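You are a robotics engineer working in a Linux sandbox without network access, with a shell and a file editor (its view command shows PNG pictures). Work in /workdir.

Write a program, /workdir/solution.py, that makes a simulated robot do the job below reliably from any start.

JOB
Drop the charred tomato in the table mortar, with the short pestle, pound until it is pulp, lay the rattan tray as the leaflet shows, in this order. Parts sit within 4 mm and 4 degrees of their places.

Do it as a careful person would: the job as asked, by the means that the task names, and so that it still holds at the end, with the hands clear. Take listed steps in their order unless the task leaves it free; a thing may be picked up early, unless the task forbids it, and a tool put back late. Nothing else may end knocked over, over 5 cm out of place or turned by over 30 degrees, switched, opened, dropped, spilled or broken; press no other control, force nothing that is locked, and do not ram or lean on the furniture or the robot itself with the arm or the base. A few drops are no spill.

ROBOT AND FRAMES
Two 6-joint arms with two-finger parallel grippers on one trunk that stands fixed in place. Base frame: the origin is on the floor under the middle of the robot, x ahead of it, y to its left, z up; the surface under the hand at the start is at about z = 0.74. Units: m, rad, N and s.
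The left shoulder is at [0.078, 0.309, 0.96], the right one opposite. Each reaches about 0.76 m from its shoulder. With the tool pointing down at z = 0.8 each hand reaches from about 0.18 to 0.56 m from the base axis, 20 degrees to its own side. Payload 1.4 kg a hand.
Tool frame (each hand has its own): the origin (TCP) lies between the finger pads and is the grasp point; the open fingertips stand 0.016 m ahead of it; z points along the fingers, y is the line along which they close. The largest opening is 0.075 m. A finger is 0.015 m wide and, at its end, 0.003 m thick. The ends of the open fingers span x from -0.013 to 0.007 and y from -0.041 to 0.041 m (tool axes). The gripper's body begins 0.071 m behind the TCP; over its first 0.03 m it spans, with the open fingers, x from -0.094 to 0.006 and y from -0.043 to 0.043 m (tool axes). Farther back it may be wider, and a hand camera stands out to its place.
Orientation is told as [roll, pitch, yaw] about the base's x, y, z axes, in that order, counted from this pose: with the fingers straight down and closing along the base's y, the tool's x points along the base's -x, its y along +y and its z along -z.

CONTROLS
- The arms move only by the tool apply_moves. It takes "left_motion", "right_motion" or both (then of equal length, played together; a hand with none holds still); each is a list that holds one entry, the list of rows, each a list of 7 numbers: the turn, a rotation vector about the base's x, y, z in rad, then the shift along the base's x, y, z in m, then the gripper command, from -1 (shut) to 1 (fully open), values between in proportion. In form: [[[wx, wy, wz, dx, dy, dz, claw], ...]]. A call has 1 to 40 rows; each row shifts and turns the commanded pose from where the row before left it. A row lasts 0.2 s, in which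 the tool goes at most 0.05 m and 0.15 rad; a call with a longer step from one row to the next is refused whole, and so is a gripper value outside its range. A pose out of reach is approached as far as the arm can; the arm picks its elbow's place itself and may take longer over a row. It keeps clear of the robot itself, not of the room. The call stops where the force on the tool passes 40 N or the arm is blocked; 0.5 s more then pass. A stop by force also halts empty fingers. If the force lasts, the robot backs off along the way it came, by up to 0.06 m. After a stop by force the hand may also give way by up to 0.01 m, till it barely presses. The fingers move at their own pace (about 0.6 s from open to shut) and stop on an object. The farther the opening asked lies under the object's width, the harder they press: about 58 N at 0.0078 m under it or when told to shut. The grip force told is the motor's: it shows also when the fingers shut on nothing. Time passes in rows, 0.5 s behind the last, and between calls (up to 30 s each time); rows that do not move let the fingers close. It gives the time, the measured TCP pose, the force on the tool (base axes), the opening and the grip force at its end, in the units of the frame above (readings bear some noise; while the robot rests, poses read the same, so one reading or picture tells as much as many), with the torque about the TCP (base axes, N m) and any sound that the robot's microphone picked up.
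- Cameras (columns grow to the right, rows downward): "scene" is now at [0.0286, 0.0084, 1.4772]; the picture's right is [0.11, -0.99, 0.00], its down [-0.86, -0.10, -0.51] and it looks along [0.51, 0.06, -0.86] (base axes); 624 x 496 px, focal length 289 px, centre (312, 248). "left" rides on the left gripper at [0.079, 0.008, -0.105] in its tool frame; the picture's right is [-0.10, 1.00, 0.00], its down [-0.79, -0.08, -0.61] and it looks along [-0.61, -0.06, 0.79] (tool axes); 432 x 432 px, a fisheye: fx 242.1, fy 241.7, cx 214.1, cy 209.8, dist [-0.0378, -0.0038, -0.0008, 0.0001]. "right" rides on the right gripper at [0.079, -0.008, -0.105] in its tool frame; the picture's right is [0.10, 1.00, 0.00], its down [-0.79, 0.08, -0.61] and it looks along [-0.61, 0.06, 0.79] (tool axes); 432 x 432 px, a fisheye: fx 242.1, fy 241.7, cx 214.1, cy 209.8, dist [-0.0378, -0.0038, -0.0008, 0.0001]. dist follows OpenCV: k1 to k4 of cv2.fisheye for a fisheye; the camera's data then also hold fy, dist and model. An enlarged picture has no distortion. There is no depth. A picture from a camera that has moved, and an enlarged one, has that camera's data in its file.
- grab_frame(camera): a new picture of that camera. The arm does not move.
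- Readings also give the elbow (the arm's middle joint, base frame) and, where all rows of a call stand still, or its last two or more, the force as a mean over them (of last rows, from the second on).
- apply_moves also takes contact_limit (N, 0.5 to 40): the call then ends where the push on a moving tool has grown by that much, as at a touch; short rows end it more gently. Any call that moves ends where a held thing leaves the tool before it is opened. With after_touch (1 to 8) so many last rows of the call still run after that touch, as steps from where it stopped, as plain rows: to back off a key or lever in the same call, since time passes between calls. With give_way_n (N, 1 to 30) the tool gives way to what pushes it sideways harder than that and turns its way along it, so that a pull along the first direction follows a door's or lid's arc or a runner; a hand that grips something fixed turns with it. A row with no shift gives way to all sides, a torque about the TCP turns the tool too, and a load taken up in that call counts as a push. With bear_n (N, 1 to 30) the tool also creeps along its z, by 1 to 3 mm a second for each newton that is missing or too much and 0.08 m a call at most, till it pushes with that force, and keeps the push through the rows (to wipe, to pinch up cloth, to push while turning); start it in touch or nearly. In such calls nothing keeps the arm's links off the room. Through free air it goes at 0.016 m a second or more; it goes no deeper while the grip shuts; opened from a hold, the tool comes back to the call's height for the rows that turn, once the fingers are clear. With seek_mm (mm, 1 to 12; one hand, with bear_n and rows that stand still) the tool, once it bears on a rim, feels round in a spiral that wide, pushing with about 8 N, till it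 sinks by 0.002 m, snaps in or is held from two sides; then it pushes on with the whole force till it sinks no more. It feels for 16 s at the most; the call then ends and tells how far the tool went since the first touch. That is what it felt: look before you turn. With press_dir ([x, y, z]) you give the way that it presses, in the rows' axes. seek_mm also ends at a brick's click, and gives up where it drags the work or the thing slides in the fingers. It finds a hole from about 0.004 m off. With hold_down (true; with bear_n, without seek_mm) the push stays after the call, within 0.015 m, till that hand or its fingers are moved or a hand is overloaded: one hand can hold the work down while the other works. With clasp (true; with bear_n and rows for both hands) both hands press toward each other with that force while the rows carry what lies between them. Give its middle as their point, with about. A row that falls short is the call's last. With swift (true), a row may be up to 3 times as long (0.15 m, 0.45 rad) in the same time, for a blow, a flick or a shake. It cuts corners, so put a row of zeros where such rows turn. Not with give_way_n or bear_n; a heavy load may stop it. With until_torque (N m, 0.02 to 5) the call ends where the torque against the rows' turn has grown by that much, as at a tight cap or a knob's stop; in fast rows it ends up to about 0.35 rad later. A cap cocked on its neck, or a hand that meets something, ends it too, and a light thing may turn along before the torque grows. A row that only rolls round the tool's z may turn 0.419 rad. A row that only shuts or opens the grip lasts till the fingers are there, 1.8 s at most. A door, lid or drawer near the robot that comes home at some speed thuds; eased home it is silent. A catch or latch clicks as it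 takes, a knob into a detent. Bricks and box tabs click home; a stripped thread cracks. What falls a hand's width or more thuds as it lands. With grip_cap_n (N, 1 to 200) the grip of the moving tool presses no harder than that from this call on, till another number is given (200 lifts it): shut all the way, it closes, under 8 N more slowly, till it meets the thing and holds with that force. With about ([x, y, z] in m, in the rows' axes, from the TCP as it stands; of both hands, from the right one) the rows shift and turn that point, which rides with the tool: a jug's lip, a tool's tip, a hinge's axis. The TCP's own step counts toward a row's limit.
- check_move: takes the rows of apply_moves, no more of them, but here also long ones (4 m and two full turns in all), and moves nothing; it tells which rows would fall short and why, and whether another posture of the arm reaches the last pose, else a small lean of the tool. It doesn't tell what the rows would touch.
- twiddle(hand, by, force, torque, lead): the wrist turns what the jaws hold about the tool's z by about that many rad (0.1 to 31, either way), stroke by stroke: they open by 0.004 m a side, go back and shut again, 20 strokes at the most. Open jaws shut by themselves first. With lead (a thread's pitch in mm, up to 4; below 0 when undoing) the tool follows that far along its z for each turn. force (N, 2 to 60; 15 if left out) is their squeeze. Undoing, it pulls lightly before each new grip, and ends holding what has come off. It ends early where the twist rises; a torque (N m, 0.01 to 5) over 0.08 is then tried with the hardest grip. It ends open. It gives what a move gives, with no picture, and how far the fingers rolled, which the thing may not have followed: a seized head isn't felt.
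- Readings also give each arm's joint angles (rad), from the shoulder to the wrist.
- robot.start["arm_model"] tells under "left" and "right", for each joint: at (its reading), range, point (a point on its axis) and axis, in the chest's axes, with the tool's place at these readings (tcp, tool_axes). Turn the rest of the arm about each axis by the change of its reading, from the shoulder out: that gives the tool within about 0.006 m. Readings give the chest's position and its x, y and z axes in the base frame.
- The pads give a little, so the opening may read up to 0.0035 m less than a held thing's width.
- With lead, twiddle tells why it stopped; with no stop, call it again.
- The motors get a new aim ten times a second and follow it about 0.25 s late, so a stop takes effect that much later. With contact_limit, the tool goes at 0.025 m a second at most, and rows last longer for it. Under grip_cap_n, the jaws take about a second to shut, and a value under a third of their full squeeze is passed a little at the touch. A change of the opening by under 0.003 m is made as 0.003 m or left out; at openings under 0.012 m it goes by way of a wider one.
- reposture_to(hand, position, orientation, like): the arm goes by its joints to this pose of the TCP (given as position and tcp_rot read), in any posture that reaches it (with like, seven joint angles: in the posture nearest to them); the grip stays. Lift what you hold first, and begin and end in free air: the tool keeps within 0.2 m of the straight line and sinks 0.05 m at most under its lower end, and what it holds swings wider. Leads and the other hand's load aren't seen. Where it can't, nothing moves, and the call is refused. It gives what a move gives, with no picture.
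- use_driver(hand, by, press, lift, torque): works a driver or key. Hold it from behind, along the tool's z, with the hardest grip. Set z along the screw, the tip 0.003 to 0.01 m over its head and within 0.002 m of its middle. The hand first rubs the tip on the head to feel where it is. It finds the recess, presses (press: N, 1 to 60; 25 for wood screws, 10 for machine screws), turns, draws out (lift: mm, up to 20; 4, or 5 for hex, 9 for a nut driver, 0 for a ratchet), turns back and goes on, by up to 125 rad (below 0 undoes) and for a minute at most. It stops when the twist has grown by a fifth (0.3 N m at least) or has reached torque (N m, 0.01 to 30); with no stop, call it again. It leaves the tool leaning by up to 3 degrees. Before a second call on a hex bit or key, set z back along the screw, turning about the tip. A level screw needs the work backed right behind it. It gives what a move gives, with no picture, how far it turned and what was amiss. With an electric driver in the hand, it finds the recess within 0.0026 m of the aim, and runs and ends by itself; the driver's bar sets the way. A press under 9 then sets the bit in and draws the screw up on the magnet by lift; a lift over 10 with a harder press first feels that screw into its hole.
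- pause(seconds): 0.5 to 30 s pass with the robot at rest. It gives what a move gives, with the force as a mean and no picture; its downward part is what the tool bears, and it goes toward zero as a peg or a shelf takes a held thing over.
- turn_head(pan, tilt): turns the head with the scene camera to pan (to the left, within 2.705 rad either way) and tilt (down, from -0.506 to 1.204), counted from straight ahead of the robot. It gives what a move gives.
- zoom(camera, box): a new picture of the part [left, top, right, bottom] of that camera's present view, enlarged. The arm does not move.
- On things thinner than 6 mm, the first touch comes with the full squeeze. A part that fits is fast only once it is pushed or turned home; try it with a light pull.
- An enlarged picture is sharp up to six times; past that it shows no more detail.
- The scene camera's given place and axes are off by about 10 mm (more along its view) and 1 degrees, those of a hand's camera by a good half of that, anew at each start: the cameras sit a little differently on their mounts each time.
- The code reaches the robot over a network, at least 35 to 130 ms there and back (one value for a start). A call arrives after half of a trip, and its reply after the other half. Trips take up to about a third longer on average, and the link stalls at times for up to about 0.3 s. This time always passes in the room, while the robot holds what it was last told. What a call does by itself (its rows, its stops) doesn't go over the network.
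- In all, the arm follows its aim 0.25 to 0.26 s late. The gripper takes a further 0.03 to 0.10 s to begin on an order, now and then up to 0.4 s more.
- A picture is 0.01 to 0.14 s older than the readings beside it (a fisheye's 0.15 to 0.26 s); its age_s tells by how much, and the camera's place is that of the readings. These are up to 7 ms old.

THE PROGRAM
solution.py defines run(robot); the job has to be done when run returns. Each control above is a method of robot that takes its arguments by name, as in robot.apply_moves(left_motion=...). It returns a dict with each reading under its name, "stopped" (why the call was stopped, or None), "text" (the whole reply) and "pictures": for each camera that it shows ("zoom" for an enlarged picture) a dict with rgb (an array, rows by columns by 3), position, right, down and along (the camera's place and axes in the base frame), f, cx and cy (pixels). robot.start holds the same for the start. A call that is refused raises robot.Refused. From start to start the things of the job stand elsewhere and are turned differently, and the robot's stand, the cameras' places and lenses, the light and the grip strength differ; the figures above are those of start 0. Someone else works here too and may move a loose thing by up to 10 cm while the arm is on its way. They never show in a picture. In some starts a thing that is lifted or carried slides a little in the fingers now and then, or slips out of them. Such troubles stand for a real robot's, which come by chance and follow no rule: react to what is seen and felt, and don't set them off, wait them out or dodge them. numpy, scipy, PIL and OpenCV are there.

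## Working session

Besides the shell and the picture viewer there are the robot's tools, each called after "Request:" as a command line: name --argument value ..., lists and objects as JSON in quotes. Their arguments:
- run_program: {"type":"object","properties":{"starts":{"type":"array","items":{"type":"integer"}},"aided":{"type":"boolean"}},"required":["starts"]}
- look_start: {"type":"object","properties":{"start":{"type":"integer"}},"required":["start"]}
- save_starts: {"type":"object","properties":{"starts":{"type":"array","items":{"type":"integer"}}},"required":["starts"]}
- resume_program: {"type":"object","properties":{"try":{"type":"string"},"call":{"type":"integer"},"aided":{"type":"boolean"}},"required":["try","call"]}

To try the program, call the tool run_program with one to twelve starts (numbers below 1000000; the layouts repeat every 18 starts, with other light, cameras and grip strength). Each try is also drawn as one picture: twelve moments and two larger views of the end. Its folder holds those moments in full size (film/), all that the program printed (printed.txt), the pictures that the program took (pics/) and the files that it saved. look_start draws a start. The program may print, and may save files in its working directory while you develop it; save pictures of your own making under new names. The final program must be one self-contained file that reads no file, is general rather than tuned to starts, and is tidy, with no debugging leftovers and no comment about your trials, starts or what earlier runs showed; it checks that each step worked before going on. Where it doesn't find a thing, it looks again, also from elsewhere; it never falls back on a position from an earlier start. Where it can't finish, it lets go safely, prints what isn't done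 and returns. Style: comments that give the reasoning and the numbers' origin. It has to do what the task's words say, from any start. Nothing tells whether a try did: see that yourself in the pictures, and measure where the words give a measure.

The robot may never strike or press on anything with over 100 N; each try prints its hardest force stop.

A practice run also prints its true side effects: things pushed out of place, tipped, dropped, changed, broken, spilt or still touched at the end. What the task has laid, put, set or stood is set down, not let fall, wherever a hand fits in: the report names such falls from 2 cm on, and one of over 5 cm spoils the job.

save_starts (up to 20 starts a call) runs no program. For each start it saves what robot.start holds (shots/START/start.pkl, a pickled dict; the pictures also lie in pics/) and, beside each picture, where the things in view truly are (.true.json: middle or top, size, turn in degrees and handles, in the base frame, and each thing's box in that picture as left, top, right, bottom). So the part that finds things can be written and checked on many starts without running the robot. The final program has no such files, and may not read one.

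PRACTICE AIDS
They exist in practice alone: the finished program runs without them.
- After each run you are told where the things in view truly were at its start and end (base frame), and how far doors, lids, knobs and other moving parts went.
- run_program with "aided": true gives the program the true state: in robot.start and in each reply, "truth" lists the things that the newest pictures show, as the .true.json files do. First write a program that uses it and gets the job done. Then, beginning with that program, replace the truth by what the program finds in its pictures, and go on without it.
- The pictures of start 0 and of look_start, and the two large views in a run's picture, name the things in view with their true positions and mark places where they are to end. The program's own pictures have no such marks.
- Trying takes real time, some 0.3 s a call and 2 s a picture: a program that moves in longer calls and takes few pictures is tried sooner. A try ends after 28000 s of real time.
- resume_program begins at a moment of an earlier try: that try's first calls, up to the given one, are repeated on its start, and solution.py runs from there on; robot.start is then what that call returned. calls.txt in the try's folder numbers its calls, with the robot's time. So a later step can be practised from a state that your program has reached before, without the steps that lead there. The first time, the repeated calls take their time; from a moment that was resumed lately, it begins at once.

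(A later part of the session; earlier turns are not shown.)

```bash
cd /workdir; ls runs/002_start1 runs/002_start1/pics; cat runs/002_start1/calls.txt; cat > dev/mont.py <<'EOF'
import sys
from PIL import Image
def mont(files,out,cols=3,scale=1.0):
    ims=[Image.open(f).convert('RGB') for f in files]
    ims=[i.resize((int(i.width*scale),int(i.height*scale)),Image.LANCZOS) for i in ims]
    w=max(i.width for i in ims);h=max(i.height for i in ims)
    rows=(len(ims)+cols-1)//cols
    W=Image.new('RGB',(w*min(cols,len(ims)),h*rows))
    for k,i in enumerate(ims): W.paste(i,(w*(k%cols),h*(k//cols)))
    W.save(out)
if __name__=='__main__':
    mont(sys.argv[4:],sys.argv[1],int(sys.argv[2]),float(sys.argv[3]))
EOF
python3 dev/mont.py dev/a.png 2 1.4 runs/002_start1/pics/00[2-5]*.png; python3 dev/mont.py dev/b.png 3 1 runs/002_start1/pics/00[16-9]*.png runs/002_start1/pics/010*.png
```

```text
runs/002_start1:
calls.txt
film
film.png
pics
printed.txt
solution.py

runs/002_start1/pics:
000_left.json
000_left.png
000_right.json
000_right.png
000_scene.json
000_scene.png
001_zoom.json
001_zoom.png
002_zoom.json
002_zoom.png
003_zoom.json
003_zoom.png
004_zoom.json
004_zoom.png
005_zoom.json
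005_zoom.png
006_zoom.json
006_zoom.png
007_zoom.json
007_zoom.png
008_zoom.json
008_zoom.png
009_zoom.json
009_zoom.png
010_zoom.json
010_zoom.png
1 0.1 s zoom
2 0.3 s zoom
3 0.4 s zoom
4 0.6 s zoom
5 0.8 s zoom
6 0.9 s zoom
7 1.1 s zoom
8 1.2 s zoom
9 1.4 s zoom
10 1.6 s zoom
```

View /workdir/dev/a.png

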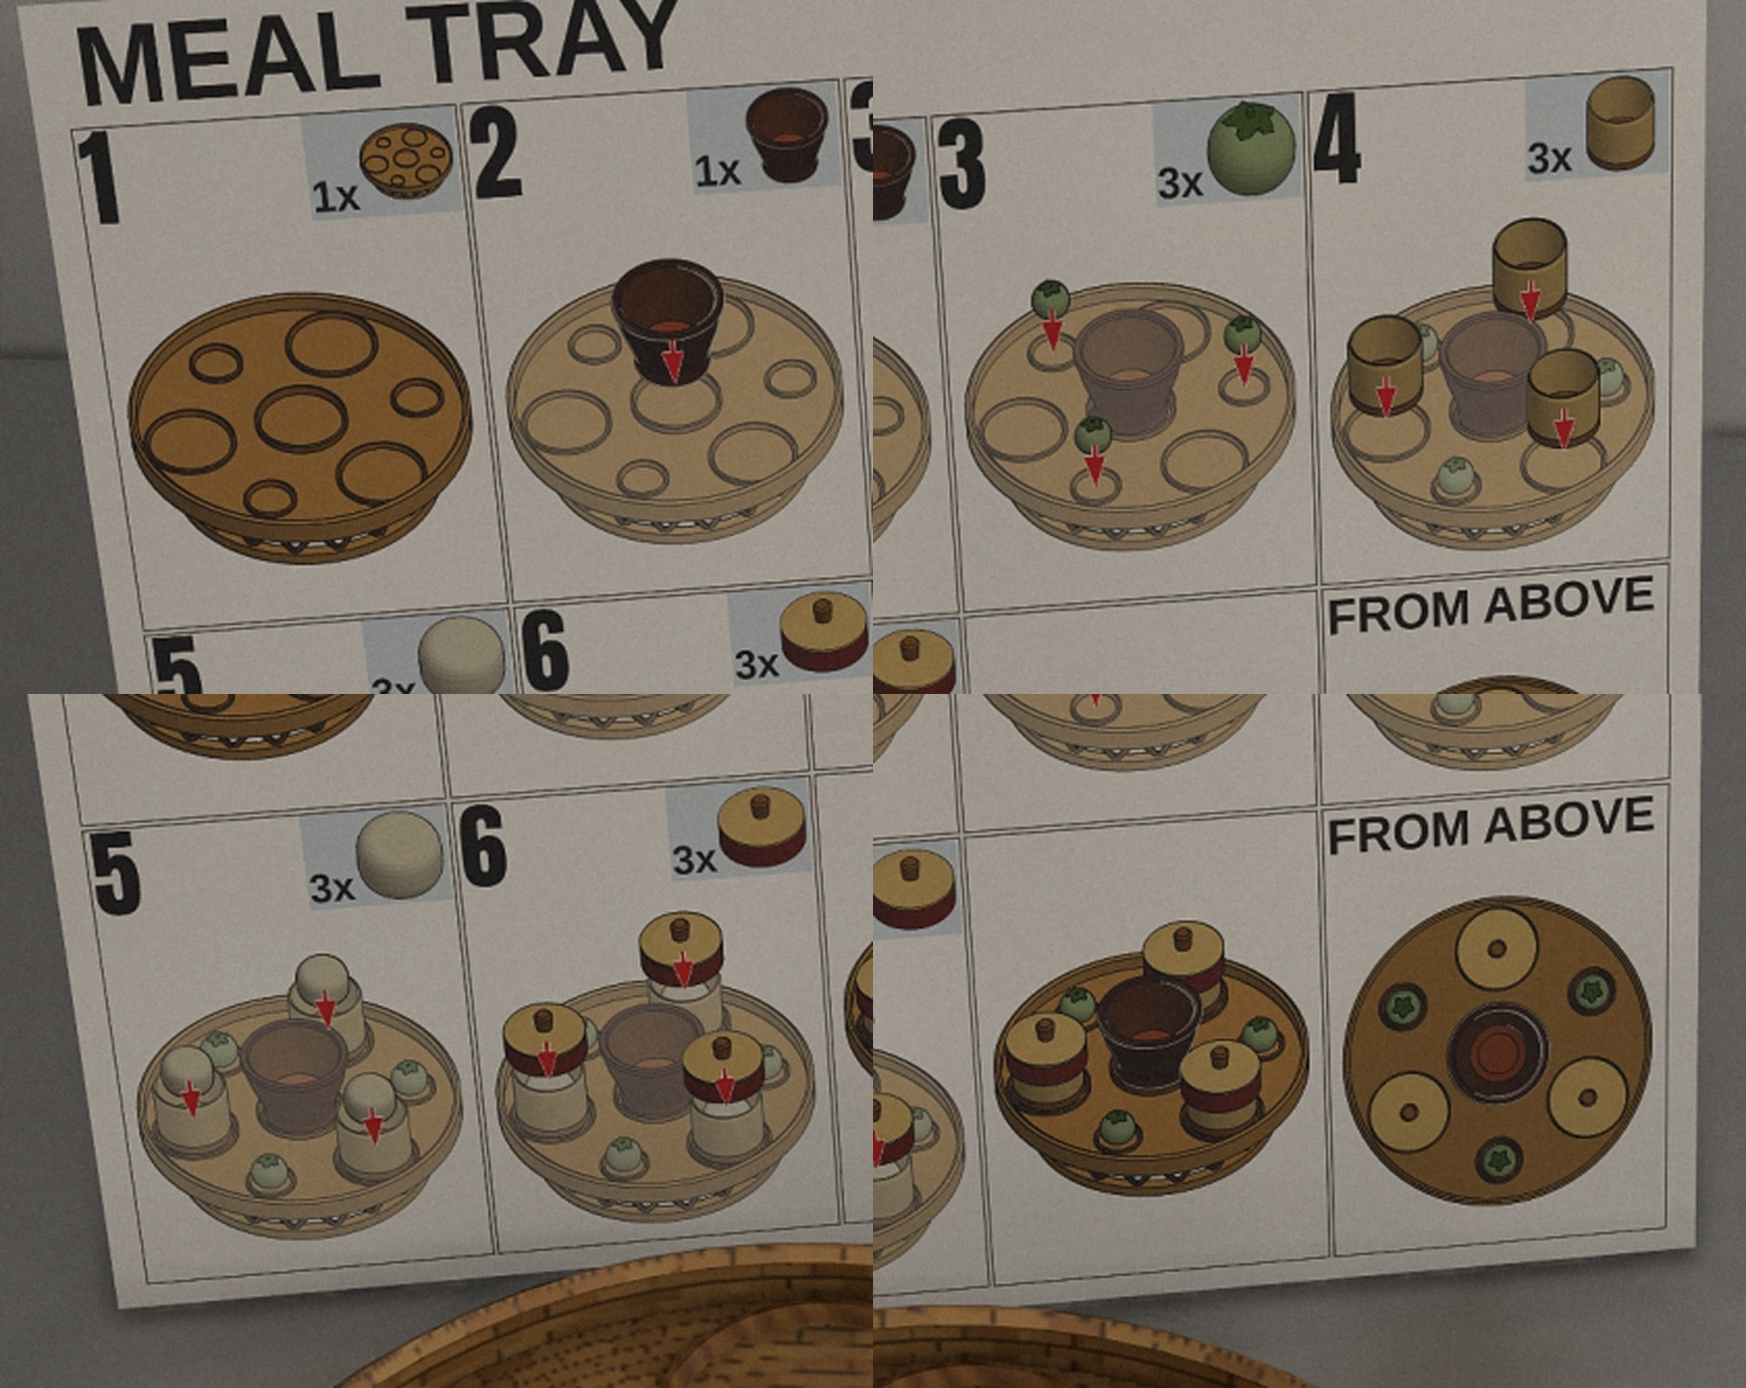

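View /workdir/dev/b.png

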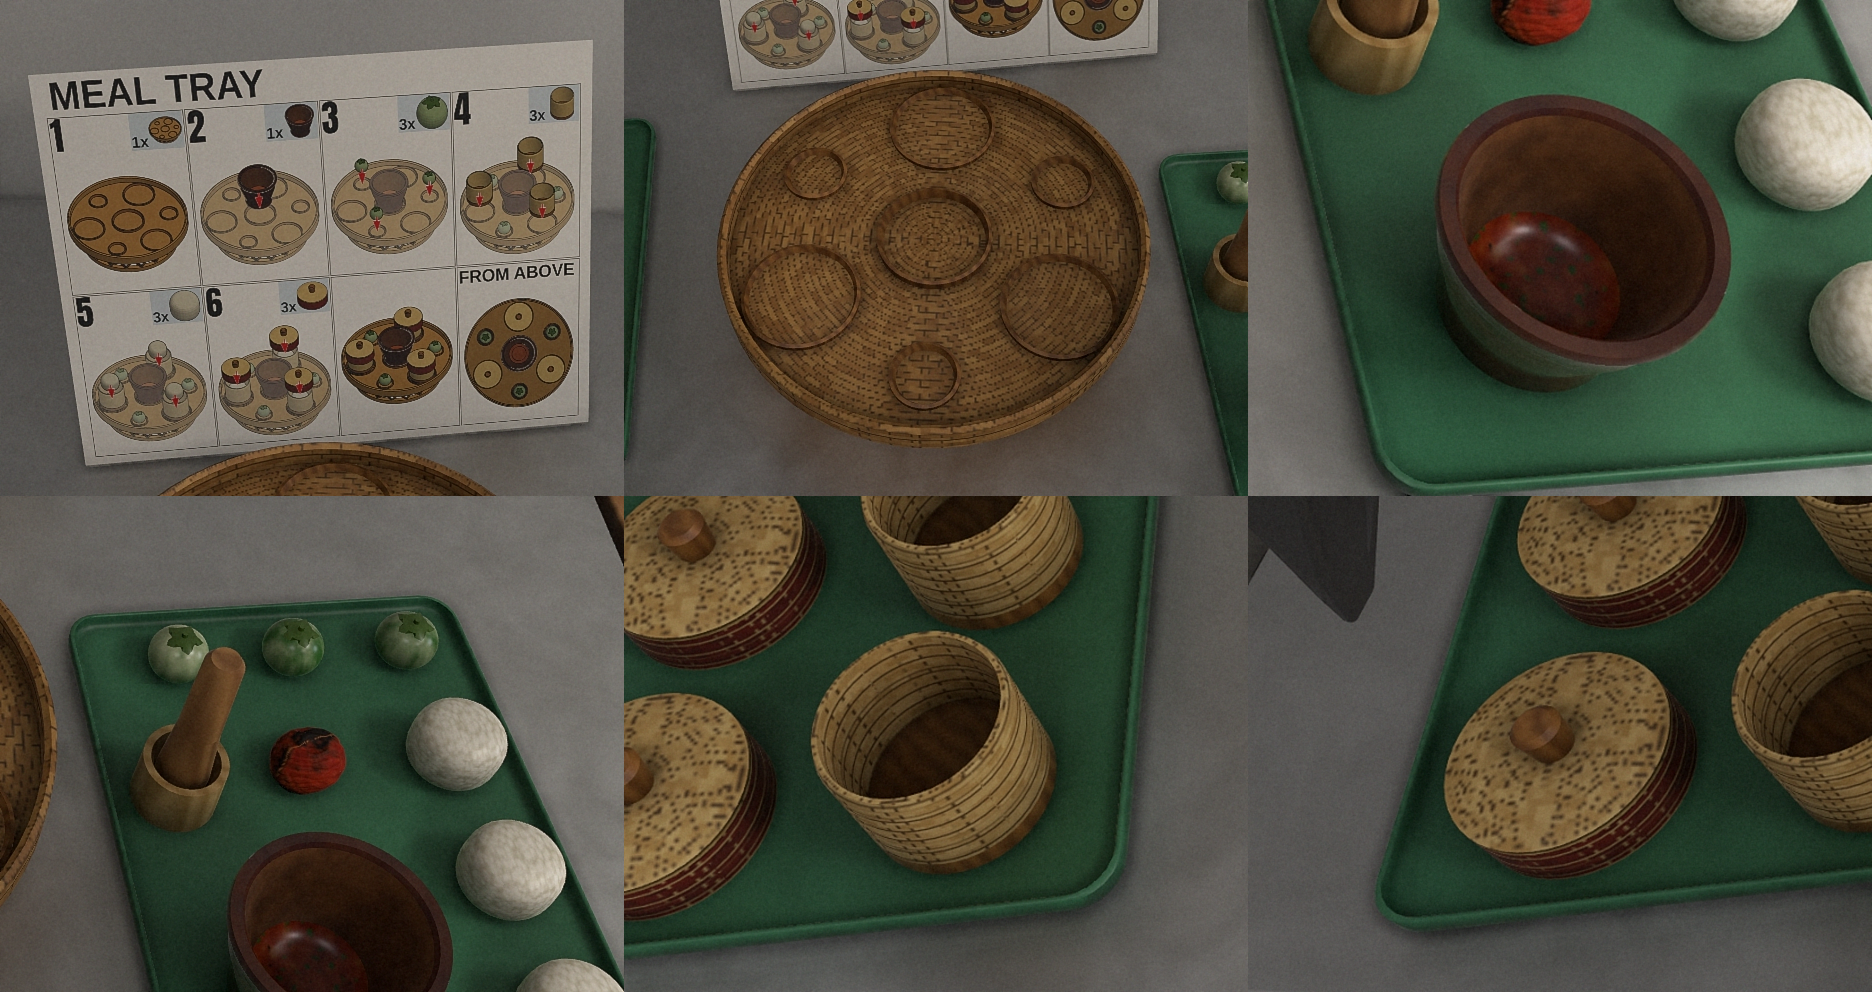

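```bash
cd /workdir; cat > solution.py <<'EOF'
import numpy as np, pickle, os, time, sys
def run(robot):
    print(os.getcwd(), os.listdir('.'), sys.version)
    log=[]
    def mv(rows,hand='right',**k):
        t=time.time()
        r=robot.apply_moves(**{hand+'_motion':[rows]},**k)
        print(np.round(np.sum(rows,0)[:6],4),len(rows),'->',r['time'],r[hand+'_position'],r[hand+'_tcp_rot'],r[hand+'_ft_force'],r[hand+'_joint angles'],r['stopped'],list(r['pictures']),round(time.time()-t,2))
        return r
    print(robot.start['right_position'],robot.start['right_tcp_rot'])
    r=mv([[0,0,0,0,0,0,1]]*2); print(r['text']); print(r.keys())
    r=mv([[0,0,0,0,0,0,1]]*2)
    r=mv([[0,0,0,0.03,0.04,0,1]]*5); print(r['text'])
    r=mv([[0,0,0,0,0,0,1]]*2)
    r=mv([[0,0,0,0,0,0,1]]*2)
    for ax in range(3):
        for s in [1]*6+[-1]*8:
            row=[0]*6+[1]; row[3+ax]=0.001*s
            mv([row])
    r=robot.check_move(right_motion=[[[0,0,0,0.3,0,-0.2,1]]]); print(r)
    t=time.time(); r=robot.grab_frame(camera='right'); print(r['text'], r.keys(),time.time()-t)
    t=time.time(); r=robot.grab_frame(camera='scene'); print(time.time()-t)
    for box in ([0,0,432,432],[60,60,372,372],[116,116,316,316],[280,150,400,270]):
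        t=time.time(); r=robot.zoom(camera='right',box=box); print(r['text'],{k:(v if k!='rgb' else v.shape) for k,v in r['pictures']['zoom'].items()},time.time()-t)
    r=mv([[0,0,0,0,0,0,-1]]*2); print(r['text'])
    r=robot.grab_frame(camera='right')
EOF
```

```text
(no output)
```

Request:
run_program --starts '[1]' --aided true

```text
start 1: the program ran to its end; ended at 45 s after 56 calls; force stops 0; side effects: none; picture: runs/003_start1/film.png
truly, at the start (base frame, m): charred tomato middle [0.507, -0.291, 0.761], turned -64.0 degrees; table mortar middle [0.363, -0.262, 0.786], turned -84.0 degrees; short pestle middle [0.488, -0.21, 0.815], turned -84.0 degrees; rattan tray middle [0.483, 0.04, 0.783], turned -90.0 degrees; rice basket middle [0.356, 0.338, 0.779], turned -81.0 degrees; sticky rice ball middle [0.348, -0.4, 0.767], turned -84.0 degrees; basket lid middle [0.338, 0.456, 0.771], turned -81.0 degrees; round aubergine middle [0.6, -0.372, 0.762], turned -84.0 degrees; rice basket middle [0.467, 0.355, 0.779], turned -81.0 degrees; sticky rice ball middle [0.433, -0.39, 0.767], turned -84.0 degrees; basket lid middle [0.448, 0.474, 0.771], turned -81.0 degrees; round aubergine middle [0.592, -0.297, 0.762], turned -84.0 degrees; rice basket middle [0.578, 0.372, 0.779], turned -81.0 degrees; sticky rice ball middle [0.517, -0.381, 0.767], turned -84.0 degrees; basket lid middle [0.559, 0.491, 0.771], turned -81.0 degrees; round aubergine middle [0.583, -0.223, 0.762], turned -84.0 degrees
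truly, at the end (base frame, m): charred tomato middle [0.507, -0.291, 0.761], turned -64.0 degrees; table mortar middle [0.363, -0.262, 0.786], turned -84.0 degrees; short pestle middle [0.488, -0.21, 0.815], turned -84.0 degrees; rattan tray middle [0.483, 0.04, 0.783], turned -90.0 degrees; rice basket middle [0.356, 0.338, 0.779], turned -81.0 degrees; sticky rice ball middle [0.348, -0.4, 0.767], turned -84.0 degrees; basket lid middle [0.338, 0.456, 0.771], turned -81.0 degrees; round aubergine middle [0.6, -0.372, 0.762], turned -84.0 degrees; rice basket middle [0.467, 0.355, 0.779], turned -81.0 degrees; sticky rice ball middle [0.433, -0.39, 0.767], turned -84.0 degrees; basket lid middle [0.448, 0.474, 0.771], turned -81.0 degrees; round aubergine middle [0.592, -0.297, 0.762], turned -84.0 degrees; rice basket middle [0.578, 0.372, 0.779], turned -81.0 degrees; sticky rice ball middle [0.517, -0.381, 0.767], turned -84.0 degrees; basket lid middle [0.559, 0.491, 0.771], turned -81.0 degrees; round aubergine middle [0.583, -0.223, 0.762], turned -84.0 degrees
.038, 0.038, 0.034], 'yaw': -84.0, 'tilt': 0, 'foot_top_z': [0.745, 0.779]}], 'pictures': {}}
taken dict_keys(['stopped', 'text', 'taken', 'truth', 'pictures']) 1.3830020427703857
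0.8796272277832031
0.42 times; it has an f, cx and cy of its own {'position': array([ 0.2849, -0.3241,  1.1215]), 'right': array([-0.0989,  0.995 , -0.012 ]), 'down': array([0.7878, 0.0857, 0.6099]), 'along': array([ 0.6079,  0.0508, -0.7924]), 'f': 100.7, 'cx': 215.8, 'cy': 215.8, 'age_s': 0.216, 'rgb': (432, 432, 3)} 1.2331719398498535
0.89 times; it has an f, cx and cy of its own {'position': array([ 0.2849, -0.3241,  1.1215]), 'right': array([-0.0989,  0.995 , -0.012 ]), 'down': array([0.7878, 0.0857, 0.6099]), 'along': array([ 0.6079,  0.0508, -0.7924]), 'f': 214.3, 'cx': 211.5, 'cy': 202.3, 'age_s': 0.199, 'rgb': (432, 432, 3)} 1.3097963333129883
1.86 times; it has an f, cx and cy of its own {'position': array([ 0.2849, -0.3241,  1.1215]), 'right': array([-0.0989,  0.995 , -0.012 ]), 'down': array([0.7878, 0.0857, 0.6099]), 'along': array([ 0.6079,  0.0508, -0.7924]), 'f': 449.2, 'cx': 211.0, 'cy': 200.4, 'age_s': 0.203, 'rgb': (432, 432, 3)} 1.1635150909423828
2.34 times; it has an f, cx and cy of its own {'position': array([ 0.2849, -0.3241,  1.1215]), 'right': array([-0.0989,  0.995 , -0.012 ]), 'down': array([0.7878, 0.0857, 0.6099]), 'along': array([ 0.6079,  0.0508, -0.7924]), 'f': 567.1, 'cx': -158.9, 'cy': 215.2, 'age_s': 0.197, 'rgb': (432, 432, 3)} 1.02962064743042
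[0 0 0 0 0 0] 2 -> 45.1 [0.3637, -0.3182, 1.0155] [-0.017, 0.0, -0.002] [0.2, 0.2, -0.5] [-0.044, 0.307, 0.0, 1.328, 1.504, 1.588, -0.044] None [] 1.81
time: 45.1
left_position: [0.2837, 0.429, 1.018]
left_tcp_rot: [0.012, 0.002, 0.0]
left_ft_force: [0.0, -0.5, -0.4]
left_mean force: [0.21, 0.05, -0.1]
left_moment: [0.0, 0.01, 0.0]
left_grip_width: 0.0751
left_grip_force: 0.0
left_joint angles: [-0.442, 0.101, 0.0, 1.569, 1.468, 1.581, -0.442]
left_elbow: [0.102, 0.32, 1.223]
right_position: [0.3637, -0.3182, 1.0155]
right_tcp_rot: [-0.017, 0.0, -0.002]
right_ft_force: [0.2, 0.2, -0.5]
right_mean force: [-0.09, -0.05, -0.25]
right_moment: [0.02, 0.01, 0.01]
right_grip_width: 0.0
right_grip_force: 46.4
right_joint angles: [-0.044, 0.307, 0.0, 1.328, 1.504, 1.588, -0.044]
right_elbow: [0.1601, -0.3041, 1.2121]
right joints allow a turn about the tool's z of: [2.094, -2.094]
chest position: [0.0001, 0.0, 0.9598]
chest axes: [[1.0, 0.0, 0.0], [0.0, 1.0, 0.0], [0.0, 0.0, 1.0]]
head pan, tilt: [0.031, 0.902]
```

```bash
cd /workdir; d=$(ls -d runs/* | tail -1); echo $d; cat $d/printed.txt | cut -c1-420; ls $d/pics
```

```text
runs/003_start1
/workdir/runs/003_start1 ['.link', 'solution.py', 'printed.txt', 'pics'] 3.13.15 (main, Aug  5 2026, 12:25:43) [GCC 15.3.0]
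[0.2344, -0.4933, 1.0207] [-0.021, 0.002, 0.0]
[0 0 0 0 0 0] 2 -> 1.0 [0.2343, -0.4935, 1.0207] [-0.021, 0.002, 0.0] [-0.1, 0.0, 0.3] [-0.716, 0.073, 0.0, 1.588, 1.468, 1.588, -0.716] None [] 1.28
time: 1.0
left_position: [0.2837, 0.429, 1.018]
left_tcp_rot: [0.012, 0.002, 0.0]
left_ft_force: [0.0, 0.2, 0.1]
left_mean force: [-0.25, 0.29, -0.06]
left_moment: [0.01, 0.02, -0.03]
left_grip_width: 0.0751
left_grip_force: 0.0
left_joint angles: [-0.442, 0.101, 0.0, 1.569, 1.468, 1.583, -0.442]
left_elbow: [0.102, 0.32, 1.223]
right_position: [0.2343, -0.4935, 1.0207]
right_tcp_rot: [-0.021, 0.002, 0.0]
right_ft_force: [-0.1, 0.0, 0.3]
right_mean force: [0.02, -0.02, 0.04]
right_moment: [0.01, 0.01, 0.0]
right_grip_width: 0.0751
right_grip_force: 0.1
right_joint angles: [-0.716, 0.073, 0.0, 1.588, 1.468, 1.588, -0.716]
right_elbow: [0.0901, -0.326, 1.2231]
right joints allow a turn about the tool's z of: [2.967, -1.222]
chest position: [0.0001, 0.0, 0.9598]
chest axes: [[1.0, 0.0, 0.0], [0.0, 1.0, 0.0], [0.0, 0.0, 1.0]]
head pan, tilt: [0.031, 0.902]
dict_keys(['stopped', 'text', 'time', 'left_position', 'left_tcp_rot', 'left_ft_force', 'left_mean force', 'left_moment', 'left_grip_width', 'left_grip_force', 'left_joint angles', 'left_elbow', 'right_position', 'right_tcp_rot', 'right_ft_force', 'right_mean force', 'right_moment', 'right_grip_width', 'right_grip_force', 'right_joint angles', 'right_elbow', "right joints allow a turn about the tool's z of", 'chest p
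[0 0 0 0 0 0] 2 -> 2.1 [0.2343, -0.4935, 1.0207] [-0.021, 0.002, 0.0] [0.1, -0.9, 0.4] [-0.716, 0.073, 0.0, 1.588, 1.468, 1.588, -0.716] None [] 1.12
[0.   0.   0.   0.15 0.2  0.  ] 5 -> 3.8 [0.3673, -0.3175, 1.0204] [-0.013, -0.007, 0.004] [-3.9, -0.7, -3.2] [-0.044, 0.318, 0.0, 1.292, 1.524, 1.583, -0.047] None [] 2.13
time: 3.8
left_position: [0.284, 0.4286, 1.0179]
left_tcp_rot: [0.012, 0.002, -0.002]
left_ft_force: [-1.9, -0.6, -1.4]
left_moment: [-0.01, 0.01, -0.01]
left_grip_width: 0.0751
left_grip_force: 0.0
left_joint angles: [-0.44, 0.101, 0.0, 1.569, 1.468, 1.583, -0.442]
left_elbow: [0.102, 0.32, 1.223]
right_position: [0.3673, -0.3175, 1.0204]
right_tcp_rot: [-0.013, -0.007, 0.004]
right_ft_force: [-3.9, -0.7, -3.2]
right_moment: [0.01, -0.05, 0.03]
right_grip_width: 0.0751
right_grip_force: 0.1
right_joint angles: [-0.044, 0.318, 0.0, 1.292, 1.524, 1.583, -0.047]
right_elbow: [0.163, -0.3041, 1.2111]
right hand out of reach, approached as far as the arm can: row 5 (row 5: joint 4 at its end (1 is at the shoulder); short by 0.029 m and 0.0 rad)
right joints allow a turn about the tool's z of: [2.094, -2.094]
chest position: [0.0001, 0.0, 0.9598]
chest axes: [[1.0, 0.0001, 0.0], [-0.0001, 1.0, 0.0], [0.0, 0.0, 1.0]]
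head pan, tilt: [0.031, 0.902]
[0 0 0 0 0 0] 2 -> 4.8 [0.367, -0.3172, 1.0217] [-0.012, -0.005, 0.001] [-1.1, -0.2, 0.0] [-0.044, 0.319, 0.0, 1.285, 1.531, 1.583, -0.045] None [] 1.18
[0 0 0 0 0 0] 2 -> 5.9 [0.367, -0.3172, 1.0217] [-0.012, -0.005, 0.001] [-1.1, 0.4, 0.1] [-0.044, 0.319, 0.0, 1.285, 1.531, 1.583, -0.045] None [] 1.21
[0.    0.    0.    0.001 0.    0.   ] 1 -> 6.8 [0.3672, -0.3169, 1.021] [-0.012, -0.004, 0.001] [-1.4, 0.0, -0.1] [-0.042, 0.323, 0.0, 1.285, 1.531, 1.583, -0.045] None [] 1.63
[0.    0.    0.    0.001 0.    0.   ] 1 -> 7.6 [0.3688, -0.3164, 1.0204] [-0.01, -0.005, 0.001] [1.5, -0.3, 1.3] [-0.042, 0.326, 0.0, 1.283, 1.527, 1.581, -0.042] None [] 1.09
[0.    0.    0.    0.001 0.    0.   ] 1 -> 8.5 [0.3687, -0.3163, 1.0202] [-0.012, -0.004, 0.001] [-0.4, -0.5, -0.1] [-0.04, 0.326, 0.0, 1.283, 1.529, 1.583, -0.042] None [] 1.14
[0.    0.    0.    0.001 0.    0.   ] 1 -> 9.3 [0.3689, -0.3154, 1.0194] [-0.012, -0.002, 0.002] [-1.2, -0.4, -0.1] [-0.038, 0.33, 0.0, 1.283, 1.527, 1.583, -0.04] None [] 1.06
[0.    0.    0.    0.001 0.    0.   ] 1 -> 10.2 [0.3707, -0.3154, 1.0186] [-0.012, -0.002, 0.002] [-1.6, 0.6, -0.7] [-0.038, 0.337, 0.0, 1.276, 1.527, 1.583, -0.04] None [] 1.05
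[0.    0.    0.    0.001 0.    0.   ] 1 -> 11.1 [0.3707, -0.3154, 1.0186] [-0.012, -0.002, 0.002] [-1.8, 0.5, -0.2] [-0.038, 0.337, 0.0, 1.276, 1.527, 1.583, -0.04] None [] 1.04
[ 0.     0.     0.    -0.001  0.     0.   ] 1 -> 12.0 [0.3709, -0.3161, 1.0187] [-0.012, -0.004, 0.0] [4.6, -0.3, 2.5] [-0.04, 0.335, 0.0, 1.276, 1.525, 1.583, -0.042] None [] 1.5
[ 0.     0.     0.    -0.001  0.     0.   ] 1 -> 12.8 [0.3687, -0.3156, 1.0161] [-0.011, 0.005, 0.002] [1.4, -0.2, 0.8] [-0.038, 0.333, 0.0, 1.29, 1.522, 1.583, -0.04] None [] 0.92
[ 0.     0.     0.    -0.001  0.     0.   ] 1 -> 13.7 [0.3687, -0.3156, 1.0161] [-0.012, 0.005, 0.002] [1.8, -0.7, 1.0] [-0.038, 0.333, 0.0, 1.29, 1.524, 1.583, -0.04] None [] 0.97
[ 0.     0.     0.    -0.001  0.     0.   ] 1 -> 14.6 [0.3679, -0.3159, 1.0162] [-0.012, 0.004, 0.002] [2.1, -0.4, 0.6] [-0.04, 0.328, 0.0, 1.299, 1.518, 1.583, -0.042] None [] 0.93
[ 0.     0.     0.    -0.001  0.     0.   ] 1 -> 15.4 [0.3666, -0.3156, 1.0161] [-0.012, 0.004, 0.002] [1.5, 0.1, 0.4] [-0.038, 0.323, 0.0, 1.304, 1.518, 1.583, -0.04] None [] 1.03
[ 0.     0.     0.    -0.001  0.     0.   ] 1 -> 16.5 [0.3657, -0.3148, 1.0164] [-0.012, 0.004, 0.002] [1.8, -0.2, 0.0] [-0.037, 0.319, 0.0, 1.309, 1.517, 1.583, -0.038] None [] 1.18
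[ 0.     0.     0.    -0.001  0.     0.   ] 1 -> 17.3 [0.3657, -0.3148, 1.0164] [-0.012, 0.004, 0.002] [1.6, -0.6, -0.2] [-0.037, 0.319, 0.0, 1.309, 1.517, 1.583, -0.038] None [] 1.46
[ 0.     0.     0.    -0.001  0.     0.   ] 1 -> 18.2 [0.3649, -0.3149, 1.0163] [-0.012, 0.004, 0.002] [1.5, -0.1, 0.8] [-0.037, 0.314, 0.0, 1.316, 1.515, 1.583, -0.04] None [] 1.0
[0.    0.    0.    0.    0.001 0.   ] 1 -> 19.0 [0.3648, -0.3143, 1.0162] [-0.012, 0.004, 0.002] [0.7, 0.4, 0.9] [-0.035, 0.314, 0.0, 1.316, 1.515, 1.583, -0.038] None [] 0.97
[0.    0.    0.    0.    0.001 0.   ] 1 -> 19.9 [0.3649, -0.3137, 1.0161] [-0.012, 0.004, 0.003] [1.9, -0.4, 1.1] [-0.033, 0.314, 0.0, 1.316, 1.515, 1.583, -0.037] None [] 1.03
[0.    0.    0.    0.    0.001 0.   ] 1 -> 20.8 [0.3647, -0.3128, 1.0163] [-0.012, 0.004, 0.003] [1.1, -0.5, 0.7] [-0.031, 0.314, 0.0, 1.316, 1.515, 1.583, -0.033] None [] 0.9
[0.    0.    0.    0.    0.001 0.   ] 1 -> 21.8 [0.3651, -0.3117, 1.0166] [-0.012, 0.0, 0.002] [4.1, -0.6, 1.8] [-0.028, 0.312, 0.0, 1.318, 1.513, 1.583, -0.03] None [] 1.06
[0.    0.    0.    0.    0.001 0.   ] 1 -> 22.6 [0.3646, -0.3107, 1.0169] [-0.012, 0.002, 0.004] [1.1, -0.4, 0.1] [-0.024, 0.311, 0.0, 1.318, 1.513, 1.583, -0.028] None [] 1.44
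[0.    0.    0.    0.    0.001 0.   ] 1 -> 23.4 [0.3643, -0.3096, 1.0166] [-0.012, 0.002, 0.002] [0.8, -1.1, 0.7] [-0.021, 0.311, 0.0, 1.319, 1.513, 1.583, -0.024] None [] 1.02
[ 0.     0.     0.     0.    -0.001  0.   ] 1 -> 24.3 [0.3643, -0.3097, 1.0166] [-0.012, 0.002, 0.002] [1.7, -0.7, 0.7] [-0.023, 0.311, 0.0, 1.319, 1.513, 1.583, -0.024] None [] 1.01
[ 0.     0.     0.     0.    -0.001  0.   ] 1 -> 25.2 [0.3641, -0.3103, 1.0167] [-0.012, 0.002, 0.002] [-0.4, 0.0, -0.2] [-0.024, 0.311, 0.0, 1.319, 1.515, 1.583, -0.024] None [] 0.93
[ 0.     0.     0.     0.    -0.001  0.   ] 1 -> 26.1 [0.3643, -0.3111, 1.0167] [-0.012, 0.002, 0.0] [-0.4, -0.1, -0.6] [-0.026, 0.311, 0.0, 1.318, 1.515, 1.583, -0.026] None [] 1.11
[ 0.     0.     0.     0.    -0.001  0.   ] 1 -> 26.9 [0.3642, -0.3116, 1.0167] [-0.012, 0.002, 0.0] [-0.9, 0.1, -0.5] [-0.028, 0.311, 0.0, 1.318, 1.515, 1.583, -0.028] None [] 0.84
[ 0.     0.     0.     0.    -0.001  0.   ] 1 -> 27.8 [0.3642, -0.3133, 1.0167] [-0.012, 0.002, 0.0] [0.2, 0.4, -0.6] [-0.031, 0.311, 0.0, 1.319, 1.513, 1.583, -0.033] None [] 1.53
[ 0.     0.     0.     0.    -0.001  0.   ] 1 -> 28.6 [0.3642, -0.314, 1.0169] [-0.012, 0.002, 0.0] [0.6, 0.5, -0.5] [-0.035, 0.311, 0.0, 1.318, 1.513, 1.583, -0.035] None [] 1.21
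[ 0.     0.     0.     0.    -0.001  0.   ] 1 -> 29.5 [0.3645, -0.3154, 1.0167] [-0.012, 0.002, 0.002] [-0.8, 0.9, -1.1] [-0.038, 0.311, 0.0, 1.318, 1.513, 1.583, -0.038] None [] 0.87
[ 0.     0.     0.     0.    -0.001  0.   ] 1 -> 30.3 [0.3642, -0.3158, 1.0168] [-0.012, 0.002, 0.002] [0.1, 0.8, 0.7] [-0.04, 0.311, 0.0, 1.318, 1.513, 1.583, -0.04] None [] 0.86
[0.    0.    0.    0.    0.    0.001] 1 -> 31.2 [0.3641, -0.3166, 1.0169] [-0.012, 0.002, 0.002] [-0.4, 0.4, -1.0] [-0.042, 0.311, 0.0, 1.318, 1.515, 1.583, -0.042] None [] 0.89
[0.    0.    0.    0.    0.    0.001] 1 -> 32.0 [0.3638, -0.3168, 1.0171] [-0.012, 0.002, 0.002] [1.9, 0.9, 0.0] [-0.042, 0.311, 0.0, 1.318, 1.515, 1.583, -0.044] None [] 0.88
[0.    0.    0.    0.    0.    0.001] 1 -> 32.9 [0.3645, -0.3168, 1.0184] [-0.012, -0.002, 0.002] [-0.7, 0.0, -0.5] [-0.042, 0.311, 0.0, 1.312, 1.518, 1.583, -0.044] None [] 1.46
[0.    0.    0.    0.    0.    0.001] 1 -> 33.8 [0.3639, -0.3161, 1.0192] [-0.012, 0.0, 0.002] [-0.4, -0.3, -0.1] [-0.04, 0.311, 0.0, 1.309, 1.522, 1.583, -0.042] None [] 1.51
[0.    0.    0.    0.    0.    0.001] 1 -> 34.6 [0.3636, -0.3168, 1.0204] [-0.012, 0.002, 0.002] [-2.7, 0.4, -0.9] [-0.042, 0.311, 0.0, 1.304, 1.529, 1.583, -0.044] None [] 0.95
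[0.    0.    0.    0.    0.    0.001] 1 -> 35.5 [0.3638, -0.3167, 1.0204] [-0.012, 0.0, 0.002] [-0.3, 0.5, -1.0] [-0.042, 0.311, 0.0, 1.304, 1.527, 1.583, -0.044] None [] 0.93
[ 0.     0.     0.     0.     0.    -0.001] 1 -> 36.4 [0.3642, -0.3168, 1.0208] [-0.012, -0.002, 0.002] [-0.7, 0.0, -1.5] [-0.042, 0.311, 0.0, 1.3, 1.527, 1.583, -0.044] None [] 0.89
[ 0.     0.     0.     0.     0.    -0.001] 1 -> 37.3 [0.3643, -0.3168, 1.0208] [-0.012, -0.002, 0.002] [-0.7, 0.5, -0.7] [-0.042, 0.311, 0.0, 1.3, 1.527, 1.583, -0.044] None [] 0.97
[ 0.     0.     0.     0.     0.    -0.001] 1 -> 38.1 [0.3644, -0.3163, 1.0208] [-0.012, -0.003, 0.004] [0.9, 0.2, -0.6] [-0.04, 0.311, 0.0, 1.3, 1.527, 1.583, -0.044] None [] 1.42
[ 0.     0.     0.     0.     0.    -0.001] 1 -> 39.0 [0.3645, -0.3164, 1.0207] [-0.012, -0.003, 0.002] [0.9, -1.0, 2.0] [-0.04, 0.311, 0.0, 1.302, 1.525, 1.583, -0.044] None [] 0.9
[ 0.     0.     0.     0.     0.    -0.001] 1 -> 39.9 [0.3637, -0.3167, 1.0193] [-0.012, 0.002, 0.002] [1.3, 0.1, 0.5] [-0.042, 0.311, 0.0, 1.309, 1.524, 1.583, -0.044] None [] 0.96
[ 0.     0.     0.     0.     0.    -0.001] 1 -> 40.8 [0.3636, -0.3166, 1.0175] [-0.012, 0.004, 0.002] [0.4, 0.5, -0.8] [-0.042, 0.311, 0.0, 1.316, 1.518, 1.583, -0.044] None [] 0.85
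[ 0.     0.     0.     0.     0.    -0.001] 1 -> 41.6 [0.3639, -0.3168, 1.0164] [-0.012, 0.002, 0.002] [-1.2, -0.7, -1.8] [-0.042, 0.311, 0.0, 1.319, 1.513, 1.583, -0.044] None [] 0.99
[ 0.     0.     0.     0.     0.    -0.001] 1 -> 42.5 [0.3644, -0.3169, 1.0159] [-0.012, 0.0, 0.002] [0.4, -0.6, 1.1] [-0.042, 0.311, 0.0, 1.321, 1.51, 1.583, -0.044] None [] 0.9
{'stopped': None, 'text': 'right hand would fall short: row 1 (row 1: joint 4 at its end (1 is at the shoulder); short by 0.193 m and 0.0 rad; no clear posture reaches the last pose from here)', 'right hand would fall short': 'row 1 (row 1: joint 4 at its end (1 is at the shoulder); short by 0.193 m and 0.0 rad; no clear posture reaches the last pose from here)', 'truth': [{'name': 'charred tomato', 'centre': [0.507,
taken dict_keys(['stopped', 'text', 'taken', 'truth', 'pictures']) 1.3830020427703857
0.8796272277832031
0.42 times; it has an f, cx and cy of its own {'position': array([ 0.2849, -0.3241,  1.1215]), 'right': array([-0.0989,  0.995 , -0.012 ]), 'down': array([0.7878, 0.0857, 0.6099]), 'along': array([ 0.6079,  0.0508, -0.7924]), 'f': 100.7, 'cx': 215.8, 'cy': 215.8, 'age_s': 0.216, 'rgb': (432, 432, 3)} 1.2331719398498535
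0.89 times; it has an f, cx and cy of its own {'position': array([ 0.2849, -0.3241,  1.1215]), 'right': array([-0.0989,  0.995 , -0.012 ]), 'down': array([0.7878, 0.0857, 0.6099]), 'along': array([ 0.6079,  0.0508, -0.7924]), 'f': 214.3, 'cx': 211.5, 'cy': 202.3, 'age_s': 0.199, 'rgb': (432, 432, 3)} 1.3097963333129883
1.86 times; it has an f, cx and cy of its own {'position': array([ 0.2849, -0.3241,  1.1215]), 'right': array([-0.0989,  0.995 , -0.012 ]), 'down': array([0.7878, 0.0857, 0.6099]), 'along': array([ 0.6079,  0.0508, -0.7924]), 'f': 449.2, 'cx': 211.0, 'cy': 200.4, 'age_s': 0.203, 'rgb': (432, 432, 3)} 1.1635150909423828
2.34 times; it has an f, cx and cy of its own {'position': array([ 0.2849, -0.3241,  1.1215]), 'right': array([-0.0989,  0.995 , -0.012 ]), 'down': array([0.7878, 0.0857, 0.6099]), 'along': array([ 0.6079,  0.0508, -0.7924]), 'f': 567.1, 'cx': -158.9, 'cy': 215.2, 'age_s': 0.197, 'rgb': (432, 432, 3)} 1.02962064743042
[0 0 0 0 0 0] 2 -> 45.1 [0.3637, -0.3182, 1.0155] [-0.017, 0.0, -0.002] [0.2, 0.2, -0.5] [-0.044, 0.307, 0.0, 1.328, 1.504, 1.588, -0.044] None [] 1.81
time: 45.1
left_position: [0.2837, 0.429, 1.018]
left_tcp_rot: [0.012, 0.002, 0.0]
left_ft_force: [0.0, -0.5, -0.4]
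left_mean force: [0.21, 0.05, -0.1]
left_moment: [0.0, 0.01, 0.0]
left_grip_width: 0.0751
left_grip_force: 0.0
left_joint angles: [-0.442, 0.101, 0.0, 1.569, 1.468, 1.581, -0.442]
left_elbow: [0.102, 0.32, 1.223]
right_position: [0.3637, -0.3182, 1.0155]
right_tcp_rot: [-0.017, 0.0, -0.002]
right_ft_force: [0.2, 0.2, -0.5]
right_mean force: [-0.09, -0.05, -0.25]
right_moment: [0.02, 0.01, 0.01]
right_grip_width: 0.0
right_grip_force: 46.4
right_joint angles: [-0.044, 0.307, 0.0, 1.328, 1.504, 1.588, -0.044]
right_elbow: [0.1601, -0.3041, 1.2121]
right joints allow a turn about the tool's z of: [2.094, -2.094]
chest position: [0.0001, 0.0, 0.9598]
chest axes: [[1.0, 0.0, 0.0], [0.0, 1.0, 0.0], [0.0, 0.0, 1.0]]
head pan, tilt: [0.031, 0.902]
000_left.json
000_left.png
000_right.json
000_right.png
000_scene.json
000_scene.png
057_right.json
057_right.png
058_scene.json
058_scene.png
059_zoom.json
059_zoom.png
060_zoom.json
060_zoom.png
061_zoom.json
061_zoom.png
062_zoom.json
062_zoom.png
064_right.json
064_right.png
```

```bash
cd /workdir; P=runs/003_start1/pics; python3 dev/mont.py dev/a.png 3 1.4 $P/057_right.png $P/059_zoom.png $P/060_zoom.png $P/061_zoom.png $P/062_zoom.png $P/064_right.png
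cat > dev/zero.py <<'EOF'
import pickle, numpy as np
from scipy.spatial.transform import Rotation as Ro
np.set_printoptions(precision=4,suppress=True,linewidth=200)
for hand in ('left','right'):
  acc=[]
  for s in range(18):
    m=pickle.load(open(f'shots/{s}/start.pkl','rb'))['arm_model'][hand]
    P=np.array(m['point']+[m['tcp']]);A=np.array(m['axis']+m['tool_axes'])
    tgt=[0,0,0,np.pi/2,np.pi/2,np.pi/2,0]
    for j in [0,1,3,4,5,6]:
        a=A[j]/np.linalg.norm(A[j])
        R=Ro.from_rotvec(a*(tgt[j]-m['at'][j])).as_matrix()
        P[j+1:]=(P[j+1:]-P[j])@R.T+P[j];A[j+1:]=A[j+1:]@R.T
    acc.append(np.vstack([P,A]))
  print(hand);print(np.hstack([np.mean(acc,0),np.std(acc,0)]))
EOF
python3 dev/zero.py
```

```text
left
[[ 0.06    0.3    -0.0409  0.      0.      0.    ]
 [ 0.08    0.3    -0.      0.      0.      0.    ]
 [ 0.08    0.3    -0.      0.      0.      0.    ]
 [ 0.08    0.3     0.264   0.      0.      0.    ]
 [ 0.325   0.3     0.324   0.      0.      0.    ]
 [ 0.3645  0.3     0.25    0.      0.      0.    ]
 [ 0.325   0.3     0.2147  0.      0.      0.    ]
 [ 0.281   0.3     0.0837  0.      0.      0.    ]
 [ 0.      0.     -1.      0.      0.      0.    ]
 [-0.      1.      0.      0.0001  0.      0.    ]
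 [ 0.      0.      0.      0.      0.      0.    ]
 [-0.      1.      0.      0.0001  0.      0.    ]
 [-0.      1.      0.      0.0001  0.      0.    ]
 [ 1.      0.     -0.0001  0.      0.      0.0001]
 [ 0.0001 -0.      1.      0.0001  0.0001  0.    ]
 [-1.      0.      0.      0.      0.0001  0.0001]
 [-0.      1.      0.      0.0001  0.      0.0001]
 [-0.0001  0.     -1.      0.0001  0.0001  0.    ]]
right
[[ 0.06   -0.3    -0.0409  0.      0.      0.    ]
 [ 0.08   -0.3    -0.      0.      0.      0.    ]
 [ 0.08   -0.3    -0.      0.      0.      0.    ]
 [ 0.08   -0.3     0.264   0.      0.      0.    ]
 [ 0.325  -0.3     0.324   0.      0.      0.    ]
 [ 0.3645 -0.3     0.25    0.      0.      0.    ]
 [ 0.325  -0.3     0.2147  0.      0.      0.    ]
 [ 0.281  -0.3     0.0837  0.      0.      0.    ]
 [ 0.      0.      1.      0.      0.      0.    ]
 [ 0.      1.      0.      0.      0.      0.    ]
 [ 0.      0.      0.      0.      0.      0.    ]
 [ 0.      1.     -0.      0.      0.      0.    ]
 [ 0.      1.     -0.      0.      0.      0.    ]
 [-1.      0.      0.0001  0.      0.      0.0001]
 [-0.0001  0.     -1.      0.0001  0.0001  0.    ]
 [-1.      0.      0.      0.      0.      0.0001]
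 [ 0.      1.      0.      0.0001  0.      0.0001]
 [-0.0001  0.     -1.      0.0001  0.0001  0.    ]]
```

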